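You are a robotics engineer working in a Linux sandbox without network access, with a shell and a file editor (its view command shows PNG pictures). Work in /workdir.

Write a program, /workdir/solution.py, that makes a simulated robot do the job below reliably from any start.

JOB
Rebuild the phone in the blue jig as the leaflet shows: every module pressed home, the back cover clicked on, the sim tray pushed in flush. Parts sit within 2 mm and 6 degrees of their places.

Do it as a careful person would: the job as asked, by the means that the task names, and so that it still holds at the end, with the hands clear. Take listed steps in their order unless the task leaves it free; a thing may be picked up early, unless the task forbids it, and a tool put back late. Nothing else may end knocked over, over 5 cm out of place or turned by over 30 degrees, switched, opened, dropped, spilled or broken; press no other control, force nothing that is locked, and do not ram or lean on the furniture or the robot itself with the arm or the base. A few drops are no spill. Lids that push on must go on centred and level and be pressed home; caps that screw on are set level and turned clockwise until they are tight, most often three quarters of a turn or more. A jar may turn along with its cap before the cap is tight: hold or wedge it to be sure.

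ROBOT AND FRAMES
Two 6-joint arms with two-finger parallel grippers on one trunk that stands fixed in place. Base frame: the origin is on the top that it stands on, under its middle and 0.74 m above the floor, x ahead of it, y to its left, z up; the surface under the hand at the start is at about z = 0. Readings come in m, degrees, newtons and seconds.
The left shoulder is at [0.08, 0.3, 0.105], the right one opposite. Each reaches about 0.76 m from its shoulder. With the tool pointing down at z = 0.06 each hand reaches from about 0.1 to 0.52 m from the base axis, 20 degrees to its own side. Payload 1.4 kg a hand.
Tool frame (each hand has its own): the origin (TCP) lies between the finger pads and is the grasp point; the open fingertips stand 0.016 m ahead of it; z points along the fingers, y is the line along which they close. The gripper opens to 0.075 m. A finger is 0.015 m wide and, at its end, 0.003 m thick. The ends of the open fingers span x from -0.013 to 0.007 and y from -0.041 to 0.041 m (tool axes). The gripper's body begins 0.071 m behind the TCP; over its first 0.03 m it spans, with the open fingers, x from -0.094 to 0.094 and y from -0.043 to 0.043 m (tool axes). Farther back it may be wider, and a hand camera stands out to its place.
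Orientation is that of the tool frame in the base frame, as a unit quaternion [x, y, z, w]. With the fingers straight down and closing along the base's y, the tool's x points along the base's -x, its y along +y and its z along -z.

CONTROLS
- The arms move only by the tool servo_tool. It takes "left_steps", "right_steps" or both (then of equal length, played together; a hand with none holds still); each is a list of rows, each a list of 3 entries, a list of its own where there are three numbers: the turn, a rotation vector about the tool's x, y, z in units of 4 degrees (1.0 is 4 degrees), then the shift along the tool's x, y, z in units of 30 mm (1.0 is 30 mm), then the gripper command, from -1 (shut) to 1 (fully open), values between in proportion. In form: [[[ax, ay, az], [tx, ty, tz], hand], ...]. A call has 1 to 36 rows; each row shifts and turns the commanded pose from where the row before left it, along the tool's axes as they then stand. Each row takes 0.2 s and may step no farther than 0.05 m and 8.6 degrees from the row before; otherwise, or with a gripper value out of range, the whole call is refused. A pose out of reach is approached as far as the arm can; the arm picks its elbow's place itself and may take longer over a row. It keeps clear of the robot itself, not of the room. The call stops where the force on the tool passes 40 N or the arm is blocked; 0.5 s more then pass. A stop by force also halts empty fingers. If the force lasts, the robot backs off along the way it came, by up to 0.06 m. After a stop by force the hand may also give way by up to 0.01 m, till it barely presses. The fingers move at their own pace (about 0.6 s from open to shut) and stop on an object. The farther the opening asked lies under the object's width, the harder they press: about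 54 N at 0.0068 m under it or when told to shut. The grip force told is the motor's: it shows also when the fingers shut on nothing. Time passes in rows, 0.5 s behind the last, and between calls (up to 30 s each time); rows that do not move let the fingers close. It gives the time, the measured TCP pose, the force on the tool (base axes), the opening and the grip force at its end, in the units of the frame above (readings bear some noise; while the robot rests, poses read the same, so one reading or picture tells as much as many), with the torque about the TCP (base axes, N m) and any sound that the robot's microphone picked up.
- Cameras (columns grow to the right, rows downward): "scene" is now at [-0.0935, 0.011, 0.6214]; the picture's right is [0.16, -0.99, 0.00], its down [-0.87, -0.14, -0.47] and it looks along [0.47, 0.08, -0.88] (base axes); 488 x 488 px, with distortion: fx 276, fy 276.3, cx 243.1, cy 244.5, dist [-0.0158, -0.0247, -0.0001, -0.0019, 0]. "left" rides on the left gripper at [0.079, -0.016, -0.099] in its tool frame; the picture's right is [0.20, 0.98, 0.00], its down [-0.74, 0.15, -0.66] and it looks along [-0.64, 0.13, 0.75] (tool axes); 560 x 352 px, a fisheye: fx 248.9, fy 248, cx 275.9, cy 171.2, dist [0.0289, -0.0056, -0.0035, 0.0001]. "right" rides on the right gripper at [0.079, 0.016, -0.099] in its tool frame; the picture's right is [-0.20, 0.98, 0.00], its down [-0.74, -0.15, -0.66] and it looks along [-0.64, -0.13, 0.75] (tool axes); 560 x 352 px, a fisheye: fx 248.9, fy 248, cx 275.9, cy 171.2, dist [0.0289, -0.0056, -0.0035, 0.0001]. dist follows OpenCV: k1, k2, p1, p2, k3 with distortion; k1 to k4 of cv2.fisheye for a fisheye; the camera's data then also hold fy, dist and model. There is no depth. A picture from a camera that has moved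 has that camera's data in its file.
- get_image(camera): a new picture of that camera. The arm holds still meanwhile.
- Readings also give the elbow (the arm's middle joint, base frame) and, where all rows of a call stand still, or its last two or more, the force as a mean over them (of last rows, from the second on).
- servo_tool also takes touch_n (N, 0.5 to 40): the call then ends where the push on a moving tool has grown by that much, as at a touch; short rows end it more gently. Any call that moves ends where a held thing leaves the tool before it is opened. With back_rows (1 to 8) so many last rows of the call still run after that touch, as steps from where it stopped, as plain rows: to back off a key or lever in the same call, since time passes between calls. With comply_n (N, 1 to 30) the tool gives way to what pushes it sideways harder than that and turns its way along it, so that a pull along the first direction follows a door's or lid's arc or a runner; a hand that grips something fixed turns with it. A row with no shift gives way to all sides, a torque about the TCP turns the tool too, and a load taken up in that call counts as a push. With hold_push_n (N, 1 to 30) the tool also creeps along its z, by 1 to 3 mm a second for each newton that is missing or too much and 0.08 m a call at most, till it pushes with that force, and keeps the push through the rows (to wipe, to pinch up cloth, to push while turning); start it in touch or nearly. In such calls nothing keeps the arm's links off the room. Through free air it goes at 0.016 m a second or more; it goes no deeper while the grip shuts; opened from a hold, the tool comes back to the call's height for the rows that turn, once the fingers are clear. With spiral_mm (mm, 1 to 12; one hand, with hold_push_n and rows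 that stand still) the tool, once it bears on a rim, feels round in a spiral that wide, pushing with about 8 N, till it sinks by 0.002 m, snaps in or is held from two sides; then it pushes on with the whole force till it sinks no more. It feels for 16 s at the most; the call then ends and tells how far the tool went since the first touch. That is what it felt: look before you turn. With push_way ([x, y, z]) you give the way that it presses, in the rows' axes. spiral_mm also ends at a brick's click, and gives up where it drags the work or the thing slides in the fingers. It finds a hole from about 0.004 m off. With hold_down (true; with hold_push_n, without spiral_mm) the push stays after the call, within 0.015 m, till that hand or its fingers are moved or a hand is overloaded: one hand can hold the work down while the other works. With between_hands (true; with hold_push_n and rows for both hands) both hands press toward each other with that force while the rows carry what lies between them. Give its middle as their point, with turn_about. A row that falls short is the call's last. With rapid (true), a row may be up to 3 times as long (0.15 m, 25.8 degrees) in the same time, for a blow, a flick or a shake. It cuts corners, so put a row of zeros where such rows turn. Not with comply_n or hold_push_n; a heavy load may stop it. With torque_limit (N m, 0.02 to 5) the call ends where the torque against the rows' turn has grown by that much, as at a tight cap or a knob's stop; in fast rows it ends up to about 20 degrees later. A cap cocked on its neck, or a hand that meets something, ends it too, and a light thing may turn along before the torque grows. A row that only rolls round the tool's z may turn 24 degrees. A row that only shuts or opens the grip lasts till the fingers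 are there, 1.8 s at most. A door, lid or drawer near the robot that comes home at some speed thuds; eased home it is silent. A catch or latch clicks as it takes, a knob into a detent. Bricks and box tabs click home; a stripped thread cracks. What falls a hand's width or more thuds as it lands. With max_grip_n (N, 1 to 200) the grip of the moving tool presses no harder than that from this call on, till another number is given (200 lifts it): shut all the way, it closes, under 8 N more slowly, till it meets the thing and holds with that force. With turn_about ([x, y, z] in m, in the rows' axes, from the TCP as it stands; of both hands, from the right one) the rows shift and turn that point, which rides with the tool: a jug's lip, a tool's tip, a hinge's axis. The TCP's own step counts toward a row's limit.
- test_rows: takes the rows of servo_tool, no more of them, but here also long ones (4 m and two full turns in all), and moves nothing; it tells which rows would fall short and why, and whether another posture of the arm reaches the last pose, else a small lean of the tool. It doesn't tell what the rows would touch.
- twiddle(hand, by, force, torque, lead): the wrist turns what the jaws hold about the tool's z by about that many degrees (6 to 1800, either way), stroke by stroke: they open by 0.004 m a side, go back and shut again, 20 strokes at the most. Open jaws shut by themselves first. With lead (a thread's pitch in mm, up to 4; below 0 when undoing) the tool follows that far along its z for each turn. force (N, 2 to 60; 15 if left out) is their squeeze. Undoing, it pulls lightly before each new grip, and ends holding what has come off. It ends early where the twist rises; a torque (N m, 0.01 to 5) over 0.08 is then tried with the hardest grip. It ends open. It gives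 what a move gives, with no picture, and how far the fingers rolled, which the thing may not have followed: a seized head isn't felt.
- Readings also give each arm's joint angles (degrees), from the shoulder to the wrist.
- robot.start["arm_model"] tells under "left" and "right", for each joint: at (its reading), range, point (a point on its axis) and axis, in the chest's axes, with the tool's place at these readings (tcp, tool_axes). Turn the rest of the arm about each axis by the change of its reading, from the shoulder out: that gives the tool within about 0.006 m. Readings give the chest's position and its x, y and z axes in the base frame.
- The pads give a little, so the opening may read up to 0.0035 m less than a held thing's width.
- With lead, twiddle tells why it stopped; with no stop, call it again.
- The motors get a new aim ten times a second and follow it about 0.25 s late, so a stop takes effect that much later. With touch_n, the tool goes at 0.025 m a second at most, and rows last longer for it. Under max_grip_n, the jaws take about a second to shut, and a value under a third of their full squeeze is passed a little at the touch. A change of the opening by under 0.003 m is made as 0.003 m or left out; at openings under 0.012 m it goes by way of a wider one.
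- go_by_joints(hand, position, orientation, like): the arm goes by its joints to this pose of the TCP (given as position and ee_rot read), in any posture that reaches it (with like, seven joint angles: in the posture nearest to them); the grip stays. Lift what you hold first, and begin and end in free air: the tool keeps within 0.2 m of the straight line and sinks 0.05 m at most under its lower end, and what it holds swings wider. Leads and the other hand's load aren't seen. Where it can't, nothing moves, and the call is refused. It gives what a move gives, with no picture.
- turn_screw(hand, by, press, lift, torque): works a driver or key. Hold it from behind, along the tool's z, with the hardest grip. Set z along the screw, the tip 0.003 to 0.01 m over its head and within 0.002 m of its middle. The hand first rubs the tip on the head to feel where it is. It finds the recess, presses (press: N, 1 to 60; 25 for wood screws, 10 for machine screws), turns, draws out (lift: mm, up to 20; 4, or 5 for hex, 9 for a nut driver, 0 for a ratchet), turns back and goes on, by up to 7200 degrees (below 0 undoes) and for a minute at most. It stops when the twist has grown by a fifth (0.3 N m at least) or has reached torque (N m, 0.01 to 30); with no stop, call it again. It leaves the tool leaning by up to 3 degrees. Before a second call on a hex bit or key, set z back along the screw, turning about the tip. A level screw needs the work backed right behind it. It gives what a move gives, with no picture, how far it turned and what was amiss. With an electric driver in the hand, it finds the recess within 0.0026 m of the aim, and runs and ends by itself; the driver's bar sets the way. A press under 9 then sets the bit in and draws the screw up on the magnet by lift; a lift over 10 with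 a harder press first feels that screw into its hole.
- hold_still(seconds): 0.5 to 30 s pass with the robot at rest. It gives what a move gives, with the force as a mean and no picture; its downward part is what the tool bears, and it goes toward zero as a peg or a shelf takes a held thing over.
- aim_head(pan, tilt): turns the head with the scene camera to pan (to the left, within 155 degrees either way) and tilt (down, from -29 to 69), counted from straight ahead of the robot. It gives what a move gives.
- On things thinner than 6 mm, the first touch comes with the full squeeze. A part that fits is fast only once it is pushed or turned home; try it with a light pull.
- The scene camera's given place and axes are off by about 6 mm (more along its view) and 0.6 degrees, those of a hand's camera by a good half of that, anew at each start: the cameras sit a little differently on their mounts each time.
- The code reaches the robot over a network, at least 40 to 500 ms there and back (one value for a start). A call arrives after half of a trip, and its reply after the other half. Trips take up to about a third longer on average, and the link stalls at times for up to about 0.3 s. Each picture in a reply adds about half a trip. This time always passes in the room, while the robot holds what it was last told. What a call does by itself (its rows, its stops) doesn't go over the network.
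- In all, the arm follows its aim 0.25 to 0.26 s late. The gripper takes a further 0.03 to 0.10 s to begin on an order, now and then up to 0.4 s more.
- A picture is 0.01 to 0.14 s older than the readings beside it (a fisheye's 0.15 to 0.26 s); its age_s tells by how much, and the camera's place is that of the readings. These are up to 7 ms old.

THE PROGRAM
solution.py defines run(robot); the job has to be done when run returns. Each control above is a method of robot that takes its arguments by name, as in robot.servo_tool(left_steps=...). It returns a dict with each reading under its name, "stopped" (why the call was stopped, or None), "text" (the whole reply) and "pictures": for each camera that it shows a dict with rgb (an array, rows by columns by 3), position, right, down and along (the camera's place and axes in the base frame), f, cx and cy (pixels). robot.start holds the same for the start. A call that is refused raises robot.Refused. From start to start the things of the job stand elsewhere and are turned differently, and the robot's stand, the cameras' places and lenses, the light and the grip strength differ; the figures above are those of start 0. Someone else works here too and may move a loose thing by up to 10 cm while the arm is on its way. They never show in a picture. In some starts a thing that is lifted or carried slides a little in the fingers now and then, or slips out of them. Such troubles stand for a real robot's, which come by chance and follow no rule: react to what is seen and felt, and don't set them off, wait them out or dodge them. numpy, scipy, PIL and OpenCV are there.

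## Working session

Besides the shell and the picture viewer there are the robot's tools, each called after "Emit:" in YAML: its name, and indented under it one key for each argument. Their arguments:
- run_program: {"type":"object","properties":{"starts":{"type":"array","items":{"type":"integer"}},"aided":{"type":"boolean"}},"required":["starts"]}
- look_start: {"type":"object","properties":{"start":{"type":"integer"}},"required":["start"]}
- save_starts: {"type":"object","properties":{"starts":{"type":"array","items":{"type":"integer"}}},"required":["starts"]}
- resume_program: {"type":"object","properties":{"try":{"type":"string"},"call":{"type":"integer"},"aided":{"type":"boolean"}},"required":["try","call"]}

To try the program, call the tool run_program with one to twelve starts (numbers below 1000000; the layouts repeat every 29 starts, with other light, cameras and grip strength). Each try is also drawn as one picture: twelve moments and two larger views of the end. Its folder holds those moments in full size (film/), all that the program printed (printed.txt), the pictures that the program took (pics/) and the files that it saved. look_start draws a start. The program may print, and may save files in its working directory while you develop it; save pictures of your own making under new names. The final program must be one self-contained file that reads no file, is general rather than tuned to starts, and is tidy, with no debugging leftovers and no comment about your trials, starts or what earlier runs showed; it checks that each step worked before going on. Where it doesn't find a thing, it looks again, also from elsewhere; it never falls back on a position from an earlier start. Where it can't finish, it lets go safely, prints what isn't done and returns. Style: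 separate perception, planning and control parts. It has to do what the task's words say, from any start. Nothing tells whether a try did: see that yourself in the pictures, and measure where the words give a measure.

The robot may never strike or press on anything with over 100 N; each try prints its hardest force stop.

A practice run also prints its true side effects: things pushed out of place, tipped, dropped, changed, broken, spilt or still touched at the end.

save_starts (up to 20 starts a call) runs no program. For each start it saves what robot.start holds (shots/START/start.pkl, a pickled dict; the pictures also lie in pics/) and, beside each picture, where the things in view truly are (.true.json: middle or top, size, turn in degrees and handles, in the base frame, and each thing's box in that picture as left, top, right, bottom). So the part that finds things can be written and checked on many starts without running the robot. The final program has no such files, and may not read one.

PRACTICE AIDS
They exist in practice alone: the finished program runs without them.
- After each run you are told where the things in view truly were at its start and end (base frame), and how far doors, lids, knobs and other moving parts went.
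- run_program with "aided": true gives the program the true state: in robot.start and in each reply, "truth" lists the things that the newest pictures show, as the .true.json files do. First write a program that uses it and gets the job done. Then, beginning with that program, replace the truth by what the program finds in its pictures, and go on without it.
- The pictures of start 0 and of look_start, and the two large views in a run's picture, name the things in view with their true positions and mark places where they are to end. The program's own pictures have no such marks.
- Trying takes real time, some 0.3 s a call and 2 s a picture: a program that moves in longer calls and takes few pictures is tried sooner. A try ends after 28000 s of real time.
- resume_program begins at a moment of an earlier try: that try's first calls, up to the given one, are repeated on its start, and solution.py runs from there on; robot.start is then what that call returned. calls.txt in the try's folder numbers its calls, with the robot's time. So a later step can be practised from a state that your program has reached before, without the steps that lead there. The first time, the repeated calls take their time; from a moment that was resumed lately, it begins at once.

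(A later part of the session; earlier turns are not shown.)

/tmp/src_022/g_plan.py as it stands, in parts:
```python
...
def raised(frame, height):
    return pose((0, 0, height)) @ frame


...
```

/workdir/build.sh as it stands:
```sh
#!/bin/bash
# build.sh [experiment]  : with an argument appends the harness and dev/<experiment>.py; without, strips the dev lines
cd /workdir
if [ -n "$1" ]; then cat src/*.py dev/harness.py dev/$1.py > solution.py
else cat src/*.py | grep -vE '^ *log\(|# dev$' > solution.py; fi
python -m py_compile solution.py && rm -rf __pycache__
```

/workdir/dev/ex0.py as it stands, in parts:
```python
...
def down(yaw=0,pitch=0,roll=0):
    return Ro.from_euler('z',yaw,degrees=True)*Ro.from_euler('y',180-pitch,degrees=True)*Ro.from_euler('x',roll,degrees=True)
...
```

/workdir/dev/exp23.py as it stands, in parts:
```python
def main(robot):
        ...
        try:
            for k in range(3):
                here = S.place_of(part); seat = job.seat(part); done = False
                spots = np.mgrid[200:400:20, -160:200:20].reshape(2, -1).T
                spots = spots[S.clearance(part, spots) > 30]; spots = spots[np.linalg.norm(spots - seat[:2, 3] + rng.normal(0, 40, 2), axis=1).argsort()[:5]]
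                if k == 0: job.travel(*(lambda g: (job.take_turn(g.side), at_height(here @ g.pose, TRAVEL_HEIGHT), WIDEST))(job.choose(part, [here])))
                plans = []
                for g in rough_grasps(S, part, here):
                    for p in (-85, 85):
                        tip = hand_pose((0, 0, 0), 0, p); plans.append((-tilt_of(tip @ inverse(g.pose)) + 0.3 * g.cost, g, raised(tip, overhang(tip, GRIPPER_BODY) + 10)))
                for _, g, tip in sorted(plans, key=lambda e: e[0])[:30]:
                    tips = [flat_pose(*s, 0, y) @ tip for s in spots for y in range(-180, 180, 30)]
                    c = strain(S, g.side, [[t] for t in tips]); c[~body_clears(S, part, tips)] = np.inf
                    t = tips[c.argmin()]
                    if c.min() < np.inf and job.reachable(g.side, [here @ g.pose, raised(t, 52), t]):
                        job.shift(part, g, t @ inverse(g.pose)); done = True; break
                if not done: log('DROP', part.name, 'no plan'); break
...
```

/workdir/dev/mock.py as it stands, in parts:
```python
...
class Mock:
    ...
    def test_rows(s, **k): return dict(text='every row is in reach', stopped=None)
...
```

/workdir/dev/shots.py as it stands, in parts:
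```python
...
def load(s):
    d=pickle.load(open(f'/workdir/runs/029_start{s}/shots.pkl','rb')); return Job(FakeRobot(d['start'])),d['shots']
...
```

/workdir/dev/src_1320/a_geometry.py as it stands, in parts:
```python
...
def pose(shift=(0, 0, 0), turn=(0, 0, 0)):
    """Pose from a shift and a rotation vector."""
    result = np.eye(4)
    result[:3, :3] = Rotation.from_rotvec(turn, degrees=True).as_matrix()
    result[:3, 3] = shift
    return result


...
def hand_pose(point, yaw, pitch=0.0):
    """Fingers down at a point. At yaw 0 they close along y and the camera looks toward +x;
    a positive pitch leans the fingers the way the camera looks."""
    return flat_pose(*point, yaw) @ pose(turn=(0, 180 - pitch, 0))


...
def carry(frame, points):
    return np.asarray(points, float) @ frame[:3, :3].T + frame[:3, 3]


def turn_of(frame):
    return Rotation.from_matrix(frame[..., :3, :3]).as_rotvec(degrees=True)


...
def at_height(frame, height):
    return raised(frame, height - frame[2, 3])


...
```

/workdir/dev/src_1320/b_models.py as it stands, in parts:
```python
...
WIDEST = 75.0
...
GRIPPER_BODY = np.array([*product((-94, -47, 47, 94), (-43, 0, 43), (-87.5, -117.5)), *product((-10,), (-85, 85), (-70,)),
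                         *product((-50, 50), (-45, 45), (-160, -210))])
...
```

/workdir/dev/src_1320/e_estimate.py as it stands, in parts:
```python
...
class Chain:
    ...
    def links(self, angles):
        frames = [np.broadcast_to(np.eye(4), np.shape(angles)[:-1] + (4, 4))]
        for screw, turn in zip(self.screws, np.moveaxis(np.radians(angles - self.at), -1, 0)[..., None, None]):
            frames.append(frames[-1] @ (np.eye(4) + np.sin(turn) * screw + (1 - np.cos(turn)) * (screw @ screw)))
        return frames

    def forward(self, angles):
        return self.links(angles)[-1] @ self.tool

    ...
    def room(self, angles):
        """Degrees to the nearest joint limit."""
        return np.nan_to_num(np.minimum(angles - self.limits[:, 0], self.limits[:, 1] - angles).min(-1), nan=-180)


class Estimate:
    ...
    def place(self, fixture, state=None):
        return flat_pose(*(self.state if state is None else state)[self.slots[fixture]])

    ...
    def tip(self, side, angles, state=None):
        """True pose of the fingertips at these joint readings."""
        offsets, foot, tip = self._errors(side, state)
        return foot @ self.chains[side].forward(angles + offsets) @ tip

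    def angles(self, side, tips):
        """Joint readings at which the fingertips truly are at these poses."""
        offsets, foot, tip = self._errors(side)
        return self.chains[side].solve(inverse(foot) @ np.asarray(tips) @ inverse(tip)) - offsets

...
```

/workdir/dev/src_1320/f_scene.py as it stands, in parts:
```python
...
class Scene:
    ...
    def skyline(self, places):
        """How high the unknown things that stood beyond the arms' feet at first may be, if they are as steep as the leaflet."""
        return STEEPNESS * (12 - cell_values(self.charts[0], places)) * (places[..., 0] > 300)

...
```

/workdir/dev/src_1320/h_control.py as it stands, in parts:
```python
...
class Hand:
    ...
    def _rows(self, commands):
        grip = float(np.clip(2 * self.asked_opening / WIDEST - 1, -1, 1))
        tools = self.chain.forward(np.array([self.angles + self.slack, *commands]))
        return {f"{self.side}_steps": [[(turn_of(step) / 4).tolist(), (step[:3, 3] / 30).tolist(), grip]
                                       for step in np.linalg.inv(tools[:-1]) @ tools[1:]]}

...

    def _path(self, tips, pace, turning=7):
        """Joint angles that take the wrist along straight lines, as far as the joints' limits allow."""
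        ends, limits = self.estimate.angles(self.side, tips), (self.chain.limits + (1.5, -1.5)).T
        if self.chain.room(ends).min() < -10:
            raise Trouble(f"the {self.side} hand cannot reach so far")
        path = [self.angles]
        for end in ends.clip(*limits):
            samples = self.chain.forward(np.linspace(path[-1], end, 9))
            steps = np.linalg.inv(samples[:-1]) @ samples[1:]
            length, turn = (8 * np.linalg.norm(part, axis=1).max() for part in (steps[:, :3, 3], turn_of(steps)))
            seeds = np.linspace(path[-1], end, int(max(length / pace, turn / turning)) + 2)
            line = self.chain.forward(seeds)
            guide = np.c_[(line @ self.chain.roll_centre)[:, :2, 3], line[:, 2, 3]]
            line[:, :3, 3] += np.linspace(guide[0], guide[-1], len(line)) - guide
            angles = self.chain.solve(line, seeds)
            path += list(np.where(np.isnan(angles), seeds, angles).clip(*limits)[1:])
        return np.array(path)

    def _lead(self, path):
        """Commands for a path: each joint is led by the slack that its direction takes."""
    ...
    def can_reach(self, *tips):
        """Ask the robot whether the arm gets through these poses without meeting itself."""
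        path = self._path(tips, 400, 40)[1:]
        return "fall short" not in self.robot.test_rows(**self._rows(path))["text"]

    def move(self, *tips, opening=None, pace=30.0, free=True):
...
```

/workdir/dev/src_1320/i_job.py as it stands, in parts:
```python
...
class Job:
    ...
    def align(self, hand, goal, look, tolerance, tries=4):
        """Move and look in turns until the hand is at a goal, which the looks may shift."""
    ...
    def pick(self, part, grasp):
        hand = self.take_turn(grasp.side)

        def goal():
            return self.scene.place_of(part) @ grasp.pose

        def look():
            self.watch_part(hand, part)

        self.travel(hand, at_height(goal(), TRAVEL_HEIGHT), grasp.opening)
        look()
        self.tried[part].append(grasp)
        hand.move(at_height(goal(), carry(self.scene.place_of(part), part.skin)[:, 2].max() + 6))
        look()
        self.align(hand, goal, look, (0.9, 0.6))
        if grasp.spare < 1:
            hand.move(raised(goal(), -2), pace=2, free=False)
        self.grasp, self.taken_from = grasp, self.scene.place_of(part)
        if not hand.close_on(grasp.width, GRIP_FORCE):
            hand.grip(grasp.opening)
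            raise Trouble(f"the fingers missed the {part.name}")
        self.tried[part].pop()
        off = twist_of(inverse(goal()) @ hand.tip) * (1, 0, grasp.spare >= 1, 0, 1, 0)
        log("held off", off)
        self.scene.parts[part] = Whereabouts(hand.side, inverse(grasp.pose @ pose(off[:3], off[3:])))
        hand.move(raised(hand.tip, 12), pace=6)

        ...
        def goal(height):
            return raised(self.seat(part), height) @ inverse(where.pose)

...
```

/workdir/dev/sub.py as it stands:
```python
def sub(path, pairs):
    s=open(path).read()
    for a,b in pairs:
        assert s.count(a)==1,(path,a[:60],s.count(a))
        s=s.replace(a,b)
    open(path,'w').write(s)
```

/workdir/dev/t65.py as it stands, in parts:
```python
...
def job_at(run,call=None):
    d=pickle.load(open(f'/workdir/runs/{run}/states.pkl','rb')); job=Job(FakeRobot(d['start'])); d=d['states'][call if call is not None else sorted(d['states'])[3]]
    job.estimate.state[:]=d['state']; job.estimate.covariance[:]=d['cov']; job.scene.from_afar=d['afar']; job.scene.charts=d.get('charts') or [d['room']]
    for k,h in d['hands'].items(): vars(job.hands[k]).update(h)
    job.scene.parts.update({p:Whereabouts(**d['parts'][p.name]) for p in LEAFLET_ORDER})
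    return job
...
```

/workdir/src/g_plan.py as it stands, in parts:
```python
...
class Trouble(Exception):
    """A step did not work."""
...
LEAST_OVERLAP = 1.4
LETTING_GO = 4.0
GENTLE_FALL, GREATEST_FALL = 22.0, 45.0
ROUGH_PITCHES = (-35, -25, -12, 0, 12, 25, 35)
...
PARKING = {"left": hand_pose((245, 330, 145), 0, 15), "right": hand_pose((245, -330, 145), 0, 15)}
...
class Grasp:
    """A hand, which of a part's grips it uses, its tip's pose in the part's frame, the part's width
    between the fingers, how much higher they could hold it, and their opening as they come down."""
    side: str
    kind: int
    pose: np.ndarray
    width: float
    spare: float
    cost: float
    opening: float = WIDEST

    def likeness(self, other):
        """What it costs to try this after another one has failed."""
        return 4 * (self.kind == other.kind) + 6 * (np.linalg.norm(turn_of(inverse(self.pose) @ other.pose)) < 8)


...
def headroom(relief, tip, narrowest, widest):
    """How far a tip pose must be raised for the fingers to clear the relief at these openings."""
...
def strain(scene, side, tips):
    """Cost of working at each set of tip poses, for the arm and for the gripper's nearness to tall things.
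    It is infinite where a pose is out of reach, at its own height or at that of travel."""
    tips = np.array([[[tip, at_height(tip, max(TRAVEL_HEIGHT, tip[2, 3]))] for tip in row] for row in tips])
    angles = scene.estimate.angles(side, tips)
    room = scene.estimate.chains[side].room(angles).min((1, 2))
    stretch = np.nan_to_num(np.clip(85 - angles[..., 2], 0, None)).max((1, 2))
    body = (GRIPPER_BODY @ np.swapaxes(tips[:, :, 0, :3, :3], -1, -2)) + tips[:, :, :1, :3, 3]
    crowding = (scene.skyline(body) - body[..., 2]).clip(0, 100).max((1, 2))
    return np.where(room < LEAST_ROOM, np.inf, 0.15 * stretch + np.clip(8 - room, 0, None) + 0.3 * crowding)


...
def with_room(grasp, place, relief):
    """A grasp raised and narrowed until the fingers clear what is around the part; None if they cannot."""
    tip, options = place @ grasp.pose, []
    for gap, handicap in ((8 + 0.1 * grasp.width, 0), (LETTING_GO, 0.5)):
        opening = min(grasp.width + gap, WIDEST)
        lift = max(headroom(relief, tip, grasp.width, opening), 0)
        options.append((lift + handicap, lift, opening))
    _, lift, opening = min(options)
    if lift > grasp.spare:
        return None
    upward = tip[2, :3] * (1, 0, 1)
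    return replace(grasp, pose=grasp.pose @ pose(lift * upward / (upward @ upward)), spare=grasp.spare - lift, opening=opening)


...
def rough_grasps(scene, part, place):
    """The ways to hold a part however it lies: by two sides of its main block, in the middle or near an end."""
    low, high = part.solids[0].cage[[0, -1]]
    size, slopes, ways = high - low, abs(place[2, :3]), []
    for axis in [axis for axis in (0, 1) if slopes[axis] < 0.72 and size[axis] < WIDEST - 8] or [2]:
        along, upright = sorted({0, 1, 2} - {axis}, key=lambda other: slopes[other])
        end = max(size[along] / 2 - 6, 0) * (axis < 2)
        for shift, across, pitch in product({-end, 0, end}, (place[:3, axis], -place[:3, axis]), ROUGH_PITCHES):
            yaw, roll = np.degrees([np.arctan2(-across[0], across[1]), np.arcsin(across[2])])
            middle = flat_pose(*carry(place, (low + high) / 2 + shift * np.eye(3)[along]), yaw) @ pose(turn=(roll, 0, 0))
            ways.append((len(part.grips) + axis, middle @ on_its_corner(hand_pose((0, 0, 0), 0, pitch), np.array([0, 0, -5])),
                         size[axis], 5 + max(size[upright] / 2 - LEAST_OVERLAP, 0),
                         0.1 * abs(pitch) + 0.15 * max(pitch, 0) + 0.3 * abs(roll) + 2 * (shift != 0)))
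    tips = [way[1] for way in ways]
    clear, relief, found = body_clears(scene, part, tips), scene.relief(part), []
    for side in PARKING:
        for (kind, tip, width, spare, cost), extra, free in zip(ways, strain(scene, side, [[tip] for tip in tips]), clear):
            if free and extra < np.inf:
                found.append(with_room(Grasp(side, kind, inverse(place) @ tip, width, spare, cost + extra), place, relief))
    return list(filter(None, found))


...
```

```bash
cd /workdir && PYTHONPATH=dev python - <<'E'
from sub import sub
sub('src/g_plan.py', [
('''    between the fingers, how much higher they could hold it, and their opening as they come down."""''',
 '''    between the fingers, how much higher they could hold it, their opening as they come down,
    and whether they have to go down until they touch what the part lies on."""'''),
('''    opening: float = WIDEST

    def likeness''','''    opening: float = WIDEST
    touching: bool = False

    def likeness'''),
('''    stretch = np.nan_to_num(np.clip(85 - angles[..., 2], 0, None)).max((1, 2))
''','''    stretch = np.nan_to_num(np.clip(85 - angles[..., 2], 0, None)).max((1, 2))
    sideways = np.nan_to_num(np.clip(abs(angles[..., 4] - 90) - 45, 0, None)).max((1, 2))
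'''),
('''0.15 * stretch + np.clip(8 - room, 0, None) + 0.3 * crowding)''','''0.15 * stretch + sideways + np.clip(8 - room, 0, None) + 0.3 * crowding)'''),
('''        lift = max(headroom(relief, tip, grasp.width, opening), 0)
        options.append((lift + handicap, lift, opening))
    _, lift, opening = min(options)
    if lift > grasp.spare:
        return None
    upward = tip[2, :3] * (1, 0, 1)
    return replace(grasp, pose=grasp.pose @ pose(lift * upward / (upward @ upward)), spare=grasp.spare - lift, opening=opening)
''','''        lift = headroom(relief, tip, grasp.width, opening)
        options.append((max(lift, 0) + handicap, lift, opening))
    _, lift, opening = min(options)
    if lift > grasp.spare:
        return None
    touching, upward = lift > grasp.spare - 2 * HOVER, tip[2, :3] * (1, 0, 1)
    shift = (lift if touching else max(lift + HOVER, 0)) * upward / (upward @ upward)
    return replace(grasp, pose=grasp.pose @ pose(shift), opening=opening, touching=touching)
'''),
("LETTING_GO = 4.0\n","HOVER = 1.2\nLETTING_GO = 4.0\n"),
('''    low, high = part.solids[0].cage[[0, -1]]
    size, slopes, ways = high - low, abs(place[2, :3]), []
''','''    size, slopes, ways = np.r_[part.size[:2], part.solids[0].cage[-1, 2]], abs(place[2, :3]), []
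'''),
("(low + high) / 2 + shift * np.eye(3)[along]", "size * (0, 0, 0.5) + shift * np.eye(3)[along]"),
])
sub('src/i_job.py', [
('''        self.align(hand, goal, look, (0.9, 0.6))
        if grasp.spare < 1:
''','''        self.align(hand, lambda: raised(goal(), 1.5 * HOVER * grasp.touching), look, (0.9, 0.6))
        if grasp.touching:
'''),
("(1, 0, grasp.spare >= 1, 0, 1, 0)", "(1, 0, not grasp.touching, 0, 1, 0)"),
])
sub('src/h_control.py', [
('''    def _path(self, tips, pace, turning=7):
        """Joint angles that take the wrist along straight lines, as far as the joints' limits allow."""
        ends, limits = self.estimate.angles(self.side, tips), (self.chain.limits + (1.5, -1.5)).T
        if self.chain.room(ends).min() < -10:
            raise Trouble(f"the {self.side} hand cannot reach so far")
        path = [self.angles]
        for end in ends.clip(*limits):
            samples = self.chain.forward(np.linspace(path[-1], end, 9))
            steps = np.linalg.inv(samples[:-1]) @ samples[1:]
            length, turn = (8 * np.linalg.norm(part, axis=1).max() for part in (steps[:, :3, 3], turn_of(steps)))
            seeds = np.linspace(path[-1], end, int(max(length / pace, turn / turning)) + 2)
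            line = self.chain.forward(seeds)
''','''    def _between(self, start, end, pace, turning):
        """Even steps of the joints, in which the tool shifts and turns by no more than so much."""
        samples = self.chain.forward(np.linspace(start, end, 9))
        steps = np.linalg.inv(samples[:-1]) @ samples[1:]
        length, turn = (8 * np.linalg.norm(part, axis=1).max() for part in (steps[:, :3, 3], turn_of(steps)))
        return np.linspace(start, end, int(max(length / pace, turn / turning)) + 2)

    def _path(self, tips, pace, turning=7):
        """Joint angles that take the wrist along straight lines, as far as the joints' limits allow."""
        ends, limits = self.estimate.angles(self.side, tips), (self.chain.limits + (1.5, -1.5)).T
        if self.chain.room(ends).min() < -10:
            raise Trouble(f"the {self.side} hand cannot reach so far")
        path = [self.angles]
        for end in ends.clip(*limits):
            seeds = self._between(path[-1], end, pace, turning)
            line = self.chain.forward(seeds)
'''),
('''            path += list(np.where(np.isnan(angles), seeds, angles).clip(*limits)[1:])
''','''            for point in np.where(np.isnan(angles), seeds, angles).clip(*limits)[1:]:
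                path += list(self._between(path[-1], point, pace + 10, turning + 0.5)[1:])
'''),
('''        path = self._path(tips, 400, 40)[1:]
        return "fall short" not in self.robot.test_rows(**self._rows(path))["text"]
''','''        try:
            return "fall short" not in self.robot.test_rows(**self._rows(self._path(tips, 400, 40)[1:]))["text"]
        except (Trouble, self.robot.Refused):
            return False
'''),
])
E
grep -n "spare" src/*.py | cut -c1-150; sed -n 1,75p src/e_estimate.py
```

```text
src/g_plan.py:32:    spare: float
src/g_plan.py:87:        spare = part.height(flank) - grip.point[2] - LEAST_OVERLAP
src/g_plan.py:88:        ways += [(rank, leaning_pose(grip.point, yaw, pitch), grip.width, spare, 10 * rank + 0.8 * abs(pitch - grip.pitches[0]))
src/g_plan.py:105:    if lift > grasp.spare:
src/g_plan.py:107:    touching, upward = lift > grasp.spare - 2 * HOVER, tip[2, :3] * (1, 0, 1)
src/g_plan.py:163:        for (kind, tip, width, spare, cost), extra, free in zip(ways, strain(scene, side, [[tip] for tip in tips]), clear):
src/g_plan.py:165:                found.append(with_room(Grasp(side, kind, inverse(place) @ tip, width, spare, cost + extra), place, relief))
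src/i_job.py:230:                log("TURN", grasp.side, grasp.kind, twist_of(grasp.pose), grasp.spare, "tip", tip[:3, 3], tip[:3, 2], "tilt", tilt_of


# ----------------------------------------------------------------------------
# Perception: where the arms and the fixtures truly are.
# ----------------------------------------------------------------------------

class Chain:
    """The joints of one arm, as the robot describes them. Works on stacks of angles."""

    ELBOW_UP = (0, 20, 95, 65, 90, 0)

    def __init__(self, model, chest):
        self.used = np.linalg.norm(model["axis"], axis=1) > 0.5
        self.at, self.limits = (np.array(model[key], float)[self.used] for key in ("at", "range"))
        self.points = (np.array(model["point"])[self.used] + chest) * 1000
        self.axes = np.array(model["axis"])[self.used]
        self.axes /= np.linalg.norm(self.axes, axis=1, keepdims=True)
        self.screws = np.zeros((6, 4, 4))
        self.screws[:, :3, :3] = np.cross(np.eye(3), self.axes[:, None])
        self.screws[:, :3, 3] = np.cross(self.points, self.axes)
        self.tool = np.eye(4)
        self.tool[:3, :3] = Rotation.from_matrix(np.transpose(model["tool_axes"])).as_matrix()
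        self.tool[:3, 3] = np.add(model["tcp"], chest) * 1000
        self.roll_centre = pose(carry(inverse(self.tool), self.points[5]) * (1, 1, 0))

    def links(self, angles):
        frames = [np.broadcast_to(np.eye(4), np.shape(angles)[:-1] + (4, 4))]
        for screw, turn in zip(self.screws, np.moveaxis(np.radians(angles - self.at), -1, 0)[..., None, None]):
            frames.append(frames[-1] @ (np.eye(4) + np.sin(turn) * screw + (1 - np.cos(turn)) * (screw @ screw)))
        return frames

    def forward(self, angles):
        return self.links(angles)[-1] @ self.tool

    def solve(self, goals, seed=None):
        """Angles that put the tool at the goals, limits aside; nan where there are none."""
        shape, goals = np.shape(goals)[:-2], np.reshape(goals, (-1, 4, 4))
        angles = np.zeros((len(goals), 6)) + (self.ELBOW_UP if seed is None else seed)
        if seed is None:
            reach = goals[:, :3, 3] - self.points[0]
            angles[:, 0] = self.axes[0, 2] * np.degrees(np.arctan2(reach[:, 1], reach[:, 0]))
            left = turn_of(np.linalg.inv(self.forward(angles)) @ goals)
            angles[:, 5] = left @ self.tool[:3, :3].T @ self.axes[5]
        for _ in range(20):
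            frames = self.links(angles)
            tool = frames[-1] @ self.tool
            error = np.c_[goals[:, :3, 3] - tool[:, :3, 3], turn_of(goals @ np.linalg.inv(tool))]
            if abs(error).max() < 1e-4:
                break
            columns = []
            for frame, point, axis in zip(frames, self.points, self.axes):
                axis, lever = frame[:, :3, :3] @ axis, tool[:, :3, 3] - (frame @ [*point, 1])[:, :3]
                columns.append(np.c_[np.radians(np.cross(axis, lever)), axis])
            slope = np.stack(columns, 1)
            step = np.linalg.solve(slope @ slope.transpose(0, 2, 1) + 1e-4 * np.eye(6), slope @ error[..., None])[..., 0]
            angles += step / np.maximum(abs(step).max(1, keepdims=True) / 25, 1)
        angles[abs(error).max(1) > 0.05] = np.nan
        return wrap(angles).reshape(shape + (6,))

    def room(self, angles):
        """Degrees to the nearest joint limit."""
        return np.nan_to_num(np.minimum(angles - self.limits[:, 0], self.limits[:, 1] - angles).min(-1), nan=-180)


class Estimate:
    """Kalman filter over the arms' errors and the fixtures' places. An arm has joint
    offsets, a shifted foot, a shifted tip, and play that changes with each move."""

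    ARM_DOUBT = np.r_[[1.5] * 3, [2.5] * 3, 3, 3, 3, 0.8, 0.8, 0.3, 1.5, 1.5, 1.5, 0.4, 0.4, 0.4]
    PLAY = np.array([0.5, 0.5, 0.3, 0.18, 0.18, 0.18])
    MOST_SURPRISE = 8.0

    def __init__(self, chains):
        self.chains = chains
        things = [*FIXTURES, *(part.name for part in LEAFLET_ORDER)]
```

```bash
cd /workdir/dev && cat > t85.py <<'E'
from t65 import *
job=job_at('043_start182',25); h=job.hands['left']; print(h.angles)
for goal in (PARKING['left'], hand_pose((250,150,52),90,0)):
    p=h._path([at_height(h.tip,140),at_height(goal,140),goal],30); r=h._rows(h._lead(p))['left_steps']
    print(len(r), max(np.linalg.norm(a)*4 for a,b,c in r), max(np.linalg.norm(b)*30 for a,b,c in r))
E
OMP_NUM_THREADS=1 python t85.py; OMP_NUM_THREADS=1 python t65.py 039_start124 2>&1 | cut -c1-170; cd ..; sed -i 's/for p in (-85, 85):/for p in (-80, 80):/' dev/exp23.py; sed -i 's/if k == 0: job.travel.*$/pass/' dev/exp23.py; ./build.sh exp23
```

```text
[ -6.47  36.79 107.78  84.92   9.83  26.21]
22 7.393791490279003 12.27910522895777
21 6.834102741596606 31.69763382005542
port board 180 [418.  19.] right pitch 25 z 3.7 spare 5.0 | tip [ 200. -290.   65.] pitch -70 roll -0 tilt 85 fall 23 0.4s
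port board  90 [239. -91.] right pitch 25 z 3.7 spare 9.3 | tip [220.  30.  12.] pitch -45 roll -0 tilt 20 fall 14 0.3s
main board 180 [165.  24.] right pitch 35 z 3.4 spare 5.0 | tip [ 180. -210.   55.] pitch -65 roll -0 tilt 80 fall 13 1.0s
radio shie 180 [372. 120.] left pitch 25 z 2.5 spare 5.0 | tip [360. 170.  45.] pitch -60 roll -0 tilt 95 fall 43 0.6s
radio shie  90 [439.   0.] right pitch 25 z 9.2 spare 10.1 | tip [240.  30.  12.] pitch 45 roll -0 tilt 20 fall 13 0.3s
shield pla 180 [253.   7.] right pitch 35 z 3.4 spare 5.1 | tip [ 200. -190.   45.] pitch -60 roll -0 tilt 85 fall 29 1.1s
earpiece   180 [241.  50.] left pitch -35 z 4.6 spare 6.6 | tip [220.  50.  23.] pitch 50 roll -0 tilt 95 fall 18 0.8s
earpiece    90 [266.  56.] right pitch 35 z 4.6 spare 8.6 | tip [220.  50.  12.] pitch -45 roll -0 tilt 10 fall 12 0.3s
small came 180 [435. -23.] left pitch -25 z 3.7 spare 6.2 | tip [360. 170.  23.] pitch 50 roll -0 tilt 105 fall 22 0.3s
small came  90 [424. 120.] left pitch -0 z 10.3 spare 9.3 | tip [380. 150.  23.] pitch -50 roll -0 tilt 40 fall 20 0.3s
large came 180 [325. 167.] left pitch -35 z 4.6 spare 6.2 | tip [420. 110.  23.] pitch 50 roll -0 tilt 95 fall 21 0.7s
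large camera 89.99999999999999 [472.86 156.83] NONE
loudspeake 180 [229. -34.] left pitch -35 z 4.6 spare 6.8 | tip [220.  30.  34.] pitch 55 roll -0 tilt 90 fall 19 0.9s
loudspeake  90 [223.  -6.] left pitch -25 z 8.2 spare 9.6 | tip [220.  30.  12.] pitch -45 roll -0 tilt 20 fall 12 0.3s
vibration  180 [ 382. -117.] right pitch -25 z 5.4 spare 6.5 | tip [420.  10.  23.] pitch 50 roll -0 tilt 105 fall 21 0.4s
vibration   90 [ 303. -116.] left pitch 12 z 8.8 spare 9.3 | tip [220.  10.  34.] pitch 55 roll -0 tilt 47 fall 23 0.2s
battery    180 [433.  90.] left pitch -25 z 3.7 spare 6.6 | tip [400. 250.  65.] pitch 70 roll -0 tilt 85 fall 29 0.4s
link strip 180 [420. -52.] right pitch -25 z 3.7 spare 5.0 | tip [ 500. -290.   84.] pitch 80 roll -0 tilt 75 fall 21 0.4s
link strip  90 [390. 119.] left pitch 0 z 1.2 spare 7.8 | tip [200.  50.  19.] pitch -28 roll -35 tilt 55 fall -0 0.3s
back cover 180 [468.  23.] right pitch 25 z 3.7 spare 7.4 | tip [180. -10. 118.] pitch -80 roll -0 tilt 75 fall 0 0.3s
sim tray   180 [423.   9.] right pitch 35 z 3.4 spare 5.0 | tip [ 180. -250.   45.] pitch -60 roll -0 tilt 85 fall 39 0.5s
```

Emit:
run_program:
  starts: [174,177,179,182]
  aided: true

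```text
start 174: the program ran to its end; ended at 156 s after 73 calls; force stops 0; side effects: none; picture: runs/044_start174/film.png
truly, at the start (base frame, m): earpiece middle [0.332, 0.247, 0.017], turned -90.0 degrees; phone battery middle [0.162, -0.096, 0.017], turned -91.0 degrees; loaded sim tray middle [0.274, 0.221, 0.015], turned -90.0 degrees; main board middle [0.227, 0.279, 0.016], turned -90.0 degrees; shield plate middle [0.217, 0.221, 0.015], turned -90.0 degrees; radio shield middle [0.332, 0.209, 0.015], turned -90.0 degrees; large camera middle [0.29, 0.285, 0.018], turned -90.0 degrees; small camera middle [0.332, 0.285, 0.018], turned -90.0 degrees; port board middle [0.162, -0.162, 0.016], turned -91.0 degrees; loudspeaker middle [0.221, -0.163, 0.017], turned -91.0 degrees; link strip middle [0.268, -0.118, 0.017], turned -91.0 degrees; back cover middle [0.314, 0.092, 0.004], turned 84.0 degrees; thumb nut middle [0.378, 0.44, 0.015], turned 90.0 degrees; board rest middle [0.272, 0.249, 0.008], turned -90.0 degrees; thumb nut middle [0.318, 0.44, 0.015], turned 90.0 degrees; beeper middle [0.262, 0.444, 0.014], turned -90.0 degrees
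truly, at the end (base frame, m): earpiece middle [0.332, 0.247, 0.017], turned -90.0 degrees; vibration motor middle [0.222, -0.123, 0.017], turned -91.0 degrees; phone battery middle [0.162, -0.096, 0.017], turned -91.0 degrees; loaded sim tray middle [0.274, 0.221, 0.015], turned -90.0 degrees; main board middle [0.227, 0.279, 0.016], turned -90.0 degrees; shield plate middle [0.217, 0.221, 0.015], turned -90.0 degrees; radio shield middle [0.332, 0.208, 0.015], turned -96.0 degrees; large camera middle [0.29, 0.285, 0.018], turned -90.0 degrees; small camera middle [0.332, 0.285, 0.018], turned -90.0 degrees; port board middle [0.162, -0.162, 0.016], turned -91.0 degrees; loudspeaker middle [0.221, -0.163, 0.017], turned -91.0 degrees; link strip middle [0.268, -0.118, 0.017], turned -91.0 degrees; back cover middle [0.314, 0.092, 0.004], turned 84.0 degrees; board rest middle [0.272, 0.249, 0.008], turned -90.0 degrees; coin battery middle [0.232, 0.444, 0.016], turned -90.0 degrees; thumb nut middle [0.318, 0.44, 0.015], turned 90.0 degrees

start 177: the program ran to its end; ended at 837 s after 387 calls; force stops 0; side effects: none; picture: runs/044_start177/film.png
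truly, at the start (base frame, m): earpiece middle [0.358, 0.204, 0.017], turned -82.0 degrees; vibration motor middle [0.366, -0.199, 0.017], turned -86.0 degrees; phone battery middle [0.305, -0.177, 0.017], turned -86.0 degrees; loaded sim tray middle [0.304, 0.17, 0.015], turned -82.0 degrees; main board middle [0.25, 0.221, 0.016], turned -82.0 degrees; shield plate middle [0.248, 0.163, 0.015], turned -82.0 degrees; radio shield middle [0.363, 0.166, 0.015], turned -82.0 degrees; large camera middle [0.311, 0.236, 0.018], turned -82.0 degrees; small camera middle [0.353, 0.241, 0.018], turned -82.0 degrees; port board middle [0.31, -0.243, 0.016], turned -86.0 degrees; loudspeaker middle [0.369, -0.239, 0.017], turned -86.0 degrees; link strip middle [0.412, -0.19, 0.017], turned -86.0 degrees; back cover middle [0.178, -0.081, 0.004], turned -83.0 degrees; thumb nut middle [0.418, 0.39, 0.015], turned 90.0 degrees; beeper middle [0.362, 0.394, 0.014], turned -90.0 degrees; coin battery middle [0.332, 0.394, 0.016], turned -90.0 degrees
truly, at the end (base frame, m): vibration motor middle [0.366, -0.199, 0.017], turned -86.0 degrees; phone battery middle [0.305, -0.177, 0.017], turned -86.0 degrees; loaded sim tray middle [0.193, 0.056, 0.003], turned 57.0 degrees; main board middle [0.25, 0.221, 0.016], turned -82.0 degrees; shield plate middle [0.187, 0.037, 0.002], turned 7.0 degrees; radio shield middle [0.423, 0.031, 0.002], turned 90.0 degrees; port board middle [0.31, -0.243, 0.016], turned -86.0 degrees; loudspeaker middle [0.369, -0.239, 0.017], turned -86.0 degrees; link strip middle [0.412, -0.19, 0.017], turned -86.0 degrees; back cover middle [0.178, -0.081, 0.004], turned -83.0 degrees; socket clamp middle [0.272, 0.408, 0.016], turned -90.0 degrees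; coin battery middle [0.332, 0.394, 0.016], turned -90.0 degrees; chip rest middle [0.308, 0.44, 0.01], turned -90.0 degrees; processor middle [0.266, 0.48, 0.017], turned -90.0 degrees; flash drive middle [0.324, 0.458, 0.016], turned -90.0 degrees; hard disk middle [0.36, 0.47, 0.056], turned 0.0 degrees

start 179: the program ran to its end; ended at 795 s after 291 calls; force stops 0; side effects: none; picture: runs/044_start179/film.png
truly, at the start (base frame, m): earpiece middle [0.372, 0.288, 0.017], turned -108.0 degrees; vibration motor middle [0.249, -0.127, 0.017], turned -70.0 degrees; phone battery middle [0.183, -0.124, 0.017], turned -70.0 degrees; loaded sim tray middle [0.309, 0.281, 0.015], turned -108.0 degrees; main board middle [0.282, 0.35, 0.016], turned -108.0 degrees; shield plate middle [0.255, 0.298, 0.015], turned -108.0 degrees; radio shield middle [0.361, 0.252, 0.015], turned -108.0 degrees; large camera middle [0.344, 0.337, 0.018], turned -108.0 degrees; small camera middle [0.384, 0.324, 0.018], turned -108.0 degrees; port board middle [0.207, -0.185, 0.016], turned -70.0 degrees; loudspeaker middle [0.263, -0.165, 0.017], turned -70.0 degrees; link strip middle [0.29, -0.106, 0.017], turned -70.0 degrees; back cover middle [0.424, 0.022, 0.004], turned 86.0 degrees; board rest middle [0.316, 0.308, 0.008], turned -108.0 degrees; thumb nut middle [0.418, 0.44, 0.015], turned 90.0 degrees; beeper middle [0.362, 0.444, 0.014], turned -90.0 degrees
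truly, at the end (base frame, m): vibration motor middle [0.249, -0.127, 0.017], turned -70.0 degrees; phone battery middle [0.183, -0.124, 0.017], turned -70.0 degrees; loaded sim tray middle [0.192, 0.058, 0.003], turned 131.0 degrees; main board middle [0.282, 0.35, 0.016], turned -108.0 degrees; shield plate middle [0.19, 0.08, 0.002], turned 7.0 degrees; radio shield middle [0.208, 0.18, 0.002], turned -180.0 degrees; port board middle [0.207, -0.185, 0.016], turned -70.0 degrees; loudspeaker middle [0.263, -0.165, 0.017], turned -70.0 degrees; link strip middle [0.29, -0.106, 0.017], turned -70.0 degrees; back cover middle [0.424, 0.022, 0.004], turned 86.0 degrees; board rest middle [0.316, 0.308, 0.008], turned -108.0 degrees; socket clamp middle [0.272, 0.458, 0.016], turned -90.0 degrees; coin battery middle [0.332, 0.444, 0.016], turned -90.0 degrees; chip rest middle [0.308, 0.49, 0.01], turned -90.0 degrees; module rest middle [0.235, -0.13, 0.007], turned -70.0 degrees; flash drive middle [0.324, 0.508, 0.016], turned -90.0 degrees

start 182: the program ran to its end; ended at 1158 s after 392 calls; force stops 0; side effects: none; picture: runs/044_start182/film.png
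truly, at the start (base frame, m): earpiece middle [0.276, 0.186, 0.017], turned -83.0 degrees; vibration motor middle [0.347, -0.177, 0.017], turned -94.0 degrees; phone battery middle [0.289, -0.147, 0.017], turned -94.0 degrees; loaded sim tray middle [0.222, 0.153, 0.015], turned -83.0 degrees; main board middle [0.168, 0.205, 0.016], turned -83.0 degrees; shield plate middle [0.165, 0.146, 0.015], turned -83.0 degrees; radio shield middle [0.281, 0.148, 0.015], turned -83.0 degrees; large camera middle [0.23, 0.218, 0.018], turned -83.0 degrees; small camera middle [0.272, 0.223, 0.018], turned -83.0 degrees; port board middle [0.285, -0.213, 0.016], turned -94.0 degrees; loudspeaker middle [0.344, -0.217, 0.017], turned -94.0 degrees; link strip middle [0.393, -0.175, 0.017], turned -94.0 degrees; back cover middle [0.126, -0.066, 0.004], turned 69.0 degrees; thumb nut middle [0.418, 0.39, 0.015], turned 90.0 degrees; beeper middle [0.362, 0.394, 0.014], turned -90.0 degrees; coin battery middle [0.332, 0.394, 0.016], turned -90.0 degrees
truly, at the end (base frame, m): earpiece middle [0.275, 0.183, 0.017], turned -85.0 degrees; vibration motor middle [0.347, -0.177, 0.017], turned -94.0 degrees; phone battery middle [0.289, -0.147, 0.017], turned -94.0 degrees; loaded sim tray middle [0.222, 0.153, 0.015], turned -83.0 degrees; main board middle [0.168, 0.205, 0.016], turned -83.0 degrees; shield plate middle [0.215, 0.005, 0.002], turned -62.0 degrees; radio shield middle [0.366, 0.167, 0.002], turned -85.0 degrees; large camera middle [0.23, 0.219, 0.018], turned -83.0 degrees; small camera middle [0.272, 0.224, 0.018], turned -83.0 degrees; port board middle [0.285, -0.213, 0.016], turned -94.0 degrees; loudspeaker middle [0.344, -0.217, 0.017], turned -94.0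 degrees; link strip middle [0.393, -0.175, 0.017], turned -94.0 degrees; back cover middle [0.126, -0.066, 0.004], turned 69.0 degrees; socket clamp middle [0.272, 0.408, 0.016], turned -90.0 degrees; coin battery middle [0.332, 0.394, 0.016], turned -90.0 degrees; beeper middle [0.362, 0.394, 0.014], turned -90.0 degrees
```

```bash
cd /workdir && for s in 174 177 179 182; do echo "--- $s"; grep -E "DROP|RESULT|TROUBLE|TURN|^NOTE|leant" runs/044_start$s/log.txt | sed 's/array//g; s/  */ /g' | cut -c1-190; done
```

```text
--- 174
DROP radio shield failed the right hand cannot reach so far
NOTE radio shield board rest [333. 206. 15.] -8 tilt 0 TRUE (([332., 208., 17.]), -6.0, 0, ([15., 18.]))
NOTE radio shield board rest [335. 204. 16.] 173 tilt 0 TRUE (([332., 208., 15.]), -6.0, 0, ([14., 17.]))
 #59 servo right rows 3 t=116.3 F=[0.6, 1.9, 1.1] op=36.3 gf=0.0 NOTE ['the right forearm leant on something, up to 5 N']
DROP shield plate failed the right hand did not get through: out of reach
NOTE shield plate board rest [217. 218. 16.] -1 tilt 0 TRUE (([217., 221., 15.]), 0.0, 0, ([14., 17.]))
DROP sim tray no plan
--- 177
NOTE radio shield radio shield [237. 22. 90.] -120 tilt 115 TRUE (([235., 24., 84.]), 60.0, 115, ([77., 90.]))
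NOTE radio shield radio shield [206. 39. 1.] 58 tilt 0 TRUE (([209., 40., 2.]), -122.0, 0, ([0., 3.]))
DROP radio shield 115 -> 0 (([209., 40., 2.]), -122.0, 0, ([0., 3.]))
NOTE radio shield radio shield [220. 60. 92.] -90 tilt 115 TRUE (([222., 61., 88.]), -86.0, 114, ([82., 95.]))
NOTE radio shield radio shield [221. 24. 2.] 0 tilt 180 TRUE (([223., 26., 2.]), 86.0, 180, ([0., 3.]))
DROP radio shield 115 -> 180 (([223., 26., 2.]), 86.0, 180, ([0., 3.]))
TURN left 2 [ -0. 3.93 -0.48 -27.41 27.41 86.94] 5.0 tip [220. 70. 33.81] [ 0.71 -0.41 -0.57] tilt 90.00000000000004
NOTE radio shield radio shield [222. 70. 38.] -120 tilt 90 TRUE (([222., 74., 32.]), -109.0, 91, ([25., 38.]))
NOTE radio shield radio shield [219. 71. 6.] 59 tilt 90 TRUE (([222., 74., 7.]), -120.0, 90, ([ 0., 13.]))
TURN right 2 [ 0. -2.19 -2.95 87.26 87.26 -55.59] 10.05 tip [420. 30. 11.6] [ 0. 0.71 -0.71] tilt 19.999999999999954
NOTE radio shield radio shield [420. 28. 16.] 180 tilt 21 TRUE (([423., 33., 10.]), -180.0, 21, ([ 6., 14.]))
NOTE radio shield radio shield [421. 28. 2.] -1 tilt 0 TRUE (([423., 31., 2.]), -180.0, 0, ([0., 3.]))
RESULT radio shield fetched after 120 (([423., 31., 14.]), -180.0, 0, ([12., 15.]))
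NOTE radio shield radio shield [422. 28. 2.] -1 tilt 0 TRUE (([423., 31., 2.]), -180.0, 0, ([0., 3.]))
NOTE shield plate shield plate [236. 42. 90.] -120 tilt 115 TRUE (([236., 44., 84.]), 60.0, 114, ([73., 94.]))
NOTE shield plate shield plate [189. 70. 2.] -110 tilt 0 TRUE (([192., 72., 2.]), -110.0, 0, ([0., 3.]))
DROP shield plate 115 -> 0 (([192., 72., 2.]), -110.0, 0, ([0., 3.]))
NOTE shield plate shield plate [240. 39. 92.] -90 tilt 115 TRUE (([242., 38., 87.]), -86.0, 115, ([76., 98.]))
NOTE shield plate shield plate [184. 34. 2.] 96 tilt 0 TRUE (([187., 36., 2.]), 97.0, 0, ([0., 3.]))
DROP shield plate 115 -> 0 (([187., 36., 2.]), 97.0, 0, ([0., 3.]))
DROP shield plate failed the left hand did not get through: stopped in row 4 (left hand): the held thing left the tool; the commanded pose is now the measured one
NOTE shield plate shield plate [178. 35. 2.] 0 tilt 0 TRUE (([187., 36., 2.]), 97.0, 0, ([0., 3.]))
NOTE shield plate shield plate [184. 35. 2.] -84 tilt 0 TRUE (([187., 37., 2.]), 97.0, 0, ([0., 3.]))
NOTE sim tray sim tray [236. 23. 90.] -120 tilt 115 TRUE (([238., 26., 84.]), 61.0, 114, ([76., 92.]))
NOTE sim tray sim tray [202. 48. 1.] -83 tilt 0 TRUE (([205., 50., 1.]), -82.0, 0, ([0., 2.]))
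DROP sim tray 115 -> 0 (([205., 50., 1.]), -82.0, 0, ([0., 2.]))
NOTE sim tray sim tray [240. -19. 94.] 30 tilt 115 TRUE (([242., -16., 86.]), -149.0, 114, ([79., 94.]))
NOTE sim tray sim tray [221. 13. 1.] 30 tilt 0 TRUE (([224., 15., 1.]), 30.0, 0, ([0., 2.]))
DROP sim tray 115 -> 0 (([224., 15., 1.]), 30.0, 0, ([0., 2.]))
NOTE sim tray sim tray [240. 18. 92.] 150 tilt 115 TRUE (([243., 21., 86.]), 150.0, 114, ([ 72., 100.]))
NOTE sim tray sim tray [190. 54. 3.] 146 tilt 17 TRUE (([193., 56., 3.]), 147.0, 17, ([0., 6.]))
DROP sim tray 115 -> 17 (([193., 56., 3.]), 147.0, 17, ([0., 6.]))
--- 179
NOTE radio shield radio shield [255. 180. 90.] -89 tilt 115 TRUE (([241., 177., 86.]), 86.0, 115, ([80., 93.]))
NOTE radio shield radio shield [222. 179. 2.] -89 tilt 0 TRUE (([209., 178., 2.]), -89.0, 0, ([0., 3.]))
DROP radio shield 115 -> 0 (([209., 178., 2.]), -89.0, 0, ([0., 3.]))
DROP radio shield failed the left hand cannot reach so far
NOTE radio shield radio shield [221. 181. 2.] -90 tilt 0 TRUE (([208., 180., 2.]), -90.0, 0, ([0., 3.]))
NOTE radio shield radio shield [220. 180. 1.] -92 tilt 0 TRUE (([208., 180., 2.]), -90.0, 0, ([0., 3.]))
 #135 servo left rows 32 t=419.6 F=[0.9, 1.3, 5.9] op=25.4 gf=11.7 NOTE ['the left forearm leant on something, up to 12 N']
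 #136 servo left rows 11 t=422.8 F=[2.1, 0.5, 11.7] op=25.4 gf=12.9 NOTE ['the left forearm leant on something, up to 25 N']
NOTE shield plate shield plate [258. 154. 90.] 118 tilt 115 TRUE (([247., 152., 109.]), -59.0, 116, ([ 98., 120.]))
 #137 servo left rows 1 t=424.5 F=[0.4, 0.0, 3.2] op=36.3 gf=0.0 NOTE ['the left forearm leant on something, up to 24 N', 'heard: thud']
 #138 servo left rows 5 t=426.5 F=[1.9, 2.4, 3.7] op=36.3 gf=0.0 NOTE ['the left forearm leant on something, up to 19 N']
 #140 servo left rows 3 t=428.6 F=[0.8, -1.4, -0.1] op=36.3 gf=0.0 NOTE ['the left forearm leant on something, up to 9 N']
NOTE shield plate shield plate [217. 127. 2.] -56 tilt 0 TRUE (([206., 127., 2.]), 124.0, 0, ([0., 3.]))
DROP shield plate 115 -> 0 (([206., 127., 2.]), 124.0, 0, ([0., 3.]))
 #170 servo left rows 29 t=492.2 F=[1.6, 0.5, 4.4] op=25.4 gf=13.6 NOTE ['the left forearm leant on something, up to 12 N']
 #171 servo left rows 11 t=495.3 F=[2.1, 1.2, 11.9] op=25.4 gf=13.8 NOTE ['the left forearm leant on something, up to 26 N']
NOTE shield plate shield plate [260. 177. 92.] 117 tilt 116 TRUE (([250., 176., 112.]), 124.0, 117, ([101., 123.]))
 #172 servo left rows 1 t=496.4 F=[-1.7, -2.2, 1.8] op=36.3 gf=0.0 NOTE ['the left forearm leant on something, up to 26 N', 'heard: thud']
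 #173 servo left rows 4 t=498.1 F=[2.2, 2.4, 5.0] op=36.3 gf=0.0 NOTE ['the left forearm leant on something, up to 25 N']
 #175 servo left rows 2 t=500.0 F=[0.6, -1.5, -1.6] op=36.3 gf=0.0 NOTE ['the left forearm leant on something, up to 9 N']
 #176 servo left rows 18 t=504.5 F=[0.0, -0.5, 1.0] op=74.9 gf=0.1 NOTE ['the left forearm leant on something, up to 5 N']
NOTE shield plate shield plate [223. 153. 2.] -51 tilt 0 TRUE (([212., 153., 2.]), -51.0, 0, ([0., 3.]))
DROP shield plate 115 -> 0 (([212., 153., 2.]), -51.0, 0, ([0., 3.]))
NOTE shield plate shield plate [260. 80. 92.] 90 tilt 115 TRUE (([251., 85., 93.]), -85.0, 117, ([ 82., 104.]))
NOTE shield plate shield plate [203. 82. 2.] 99 tilt 0 TRUE (([193., 81., 2.]), 100.0, 0, ([0., 3.]))
DROP shield plate 115 -> 0 (([193., 81., 2.]), 100.0, 0, ([0., 3.]))
NOTE sim tray sim tray [237. 42. 90.] -120 tilt 115 TRUE (([227., 43., 84.]), 62.0, 114, ([77., 92.]))
NOTE sim tray sim tray [202. 61. 3.] -137 tilt 9 TRUE (([192., 61., 3.]), -136.0, 8, ([0., 6.]))
DROP sim tray 115 -> 9 (([192., 61., 3.]), -136.0, 8, ([0., 6.]))
 #272 servo left rows 23 t=738.1 F=[-1.3, -0.2, 0.1] op=29.3 gf=13.0 NOTE ['the left forearm leant on something, up to 41 N', 'stops so far: 1', 'stopped in row 23 (left hand): the arm was b
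DROP sim tray failed the left hand did not get through: stopped in row 23 (left hand): the arm was blocked (forearm on something outside); the commanded pose is now the measured one
NOTE sim tray sim tray [203. 59. 3.] -141 tilt 8 TRUE (([192., 58., 3.]), -140.0, 7, ([0., 6.]))
NOTE sim tray sim tray [202. 59. 3.] -141 tilt 8 TRUE (([192., 58., 3.]), -139.0, 8, ([0., 5.]))
--- 182
NOTE radio shield radio shield [360. 144. 90.] 179 tilt 115 TRUE (([367., 147., 86.]), 1.0, 115, ([79., 93.]))
NOTE radio shield radio shield [360. 184. 1.] 171 tilt 0 TRUE (([366., 180., 2.]), 169.0, 0, ([0., 3.]))
DROP radio shield 115 -> 0 (([366., 180., 2.]), 169.0, 0, ([0., 3.]))
NOTE radio shield radio shield [360. 140. 92.] 180 tilt 115 TRUE (([365., 137., 86.]), -180.0, 115, ([79., 92.]))
NOTE radio shield radio shield [358. 172. 1.] 0 tilt 180 TRUE (([365., 167., 2.]), 7.0, 0, ([0., 3.]))
DROP radio shield 115 -> 180 (([365., 167., 2.]), 7.0, 0, ([0., 3.]))
TURN left 3 [ -1.53 0. -0.59 54.13 -0. -171.67] 5.0 tip [200. 50. 33.81] [ 0.71 -0.41 -0.57] tilt 90.00000000000003
TROUBLE radio shield the radio shield is not where it was
NOTE radio shield radio shield [359. 170. 1.] 0 tilt 180 TRUE (([365., 167., 2.]), 7.0, 0, ([0., 3.]))
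TURN left 3 [ 1.53 -0. -0.56 0. 35. 0. ] 5.0 tip [220. -70. 33.81] [ 0.41 -0.71 -0.57] tilt 90.00000000000003
TROUBLE radio shield the radio shield is not where it was
NOTE radio shield radio shield [359. 170. 2.] 0 tilt 180 TRUE (([365., 167., 2.]), 7.0, 0, ([0., 3.]))
TURN left 3 [ -1.53 -0. -0.42 54.13 0. -171.67] 5.0 tip [220. -70. 33.81] [ 0.41 -0.71 -0.57] tilt 90.00000000000003
TROUBLE radio shield the radio shield is not where it was
NOTE radio shield radio shield [360. 172. 2.] 8 tilt 0 TRUE (([365., 167., 2.]), 7.0, 0, ([0., 3.]))
RESULT radio shield fetched after 149 (([366., 167., 14.]), 5.0, 1, ([12., 16.]))
NOTE radio shield radio shield [361. 172. 2.] 8 tilt 0 TRUE (([366., 167., 2.]), 5.0, 1, ([0., 4.]))
NOTE shield plate shield plate [237. -35. 90.] -60 tilt 115 TRUE (([236., -38., 82.]), -64.0, 114, ([70., 95.]))
NOTE shield plate shield plate [212. 7. 2.] -61 tilt 0 TRUE (([213., 8., 2.]), -63.0, 0, ([0., 3.]))
DROP shield plate 115 -> 0 (([213., 8., 2.]), -63.0, 0, ([0., 3.]))
NOTE shield plate shield plate [241. -39. 92.] 30 tilt 115 TRUE (([240., -40., 86.]), -151.0, 113, ([76., 97.]))
NOTE shield plate shield plate [214. 4. 2.] -150 tilt 0 TRUE (([215., 5., 2.]), 28.0, 0, ([0., 3.]))
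DROP shield plate 115 -> 0 (([215., 5., 2.]), 28.0, 0, ([0., 3.]))
DROP shield plate no plan
DROP sim tray failed the right hand did not get through: out of reach
NOTE sim tray board rest [216. 153. 15.] 8 tilt 0 TRUE (([222., 153., 15.]), 7.0, 0, ([14., 16.]))
```

```bash
cd /workdir && grep -l "leant" runs/03[3-9]*/log.txt runs/04[0-2]*/log.txt | tr '\n' ' '; cd dev; cat > t86.py <<'E'
from t65 import *
for run,calls in (('044_start179',(136,171,272)),('043_start182',(22,)),('044_start174',(59,))):
    job=job_at(run); rec=pickle.load(open(f'/workdir/runs/{run}/rec.pkl','rb'))['rec']
    for c in calls:
        k,r=rec[c-1][1:]; side='left' if 'left_steps' in k else 'right'; ch=job.hands[side].chain
        q=np.array(r[side+'_joint angles'])[ch.used]; F=ch.links(q); P=np.array([carry(F[i],ch.points[i]) for i in range(6)]); tip=ch.forward(q)
        print(run,c,q,'tip',tip[:3,3].round(),'\n elbow',P[2].round(),'j4',P[3].round(),'j5',P[4].round(),'j6',P[5].round(),'sky',job.scene.skyline(P[2:]).round(), 'body',(job.scene.skyline(carry(tip,GRIPPER_BODY))-carry(tip,GRIPPER_BODY)[:,2]).max().round())
E
OMP_NUM_THREADS=1 python t86.py; ls ../runs/044_start179/film
```

```text
044_start179 136 [ 79.6  31.5 126.   88.8 157.9 -26.5] tip [252. 149. 115.] 
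 elbow [ 88. 145. 330.] j4 [115.  -2. 127.] j5 [106.  49.  61.] j6 [133.  82.  92.] sky [-0. -0. -0. -0.] body -33.0
044_start179 171 [ 79.   28.8 131.3  86.7 158.  -27.5] tip [250. 170. 116.] 
 elbow [ 88. 156. 336.] j4 [115.  18. 127.] j5 [105.  70.  61.] j6 [131. 103.  92.] sky [-0. -0. -0. -0.] body -32.0
044_start179 272 [ 78.9  27.6 131.9  84.8 158.3 -27.1] tip [250. 172. 115.] 
 elbow [ 87. 160. 339.] j4 [115.  21. 131.] j5 [105.  70.  63.] j6 [132. 104.  93.] sky [-0. -0. -0. -0.] body -34.0
043_start182 22 [ -3.9  35.9 113.   73.7   7.8  42.6] tip [354. 151. 113.] 
 elbow [234. 312. 319.] j4 [412. 324. 140.] j5 [391. 323.  59.] j6 [361. 286.  82.] sky [  -0. -100.  -98. -172.] body -80.0
044_start174 59 [ 72.3  48.7  53.3  50.7  82.4 -11.3] tip [212. 221.  54.] 
 elbow [126. -92. 279.] j4 [203. 148. 287.] j5 [224. 214. 239.] j6 [214. 197. 190.] sky [-0. -0. -0. -0.] body -86.0
00_0s.png
01_20s.png
02_53s.png
03_106s.png
04_142s.png
05_195s.png
06_243s.png
07_295s.png
08_382s.png
09_535s.png
10_680s.png
11_795s.png
```

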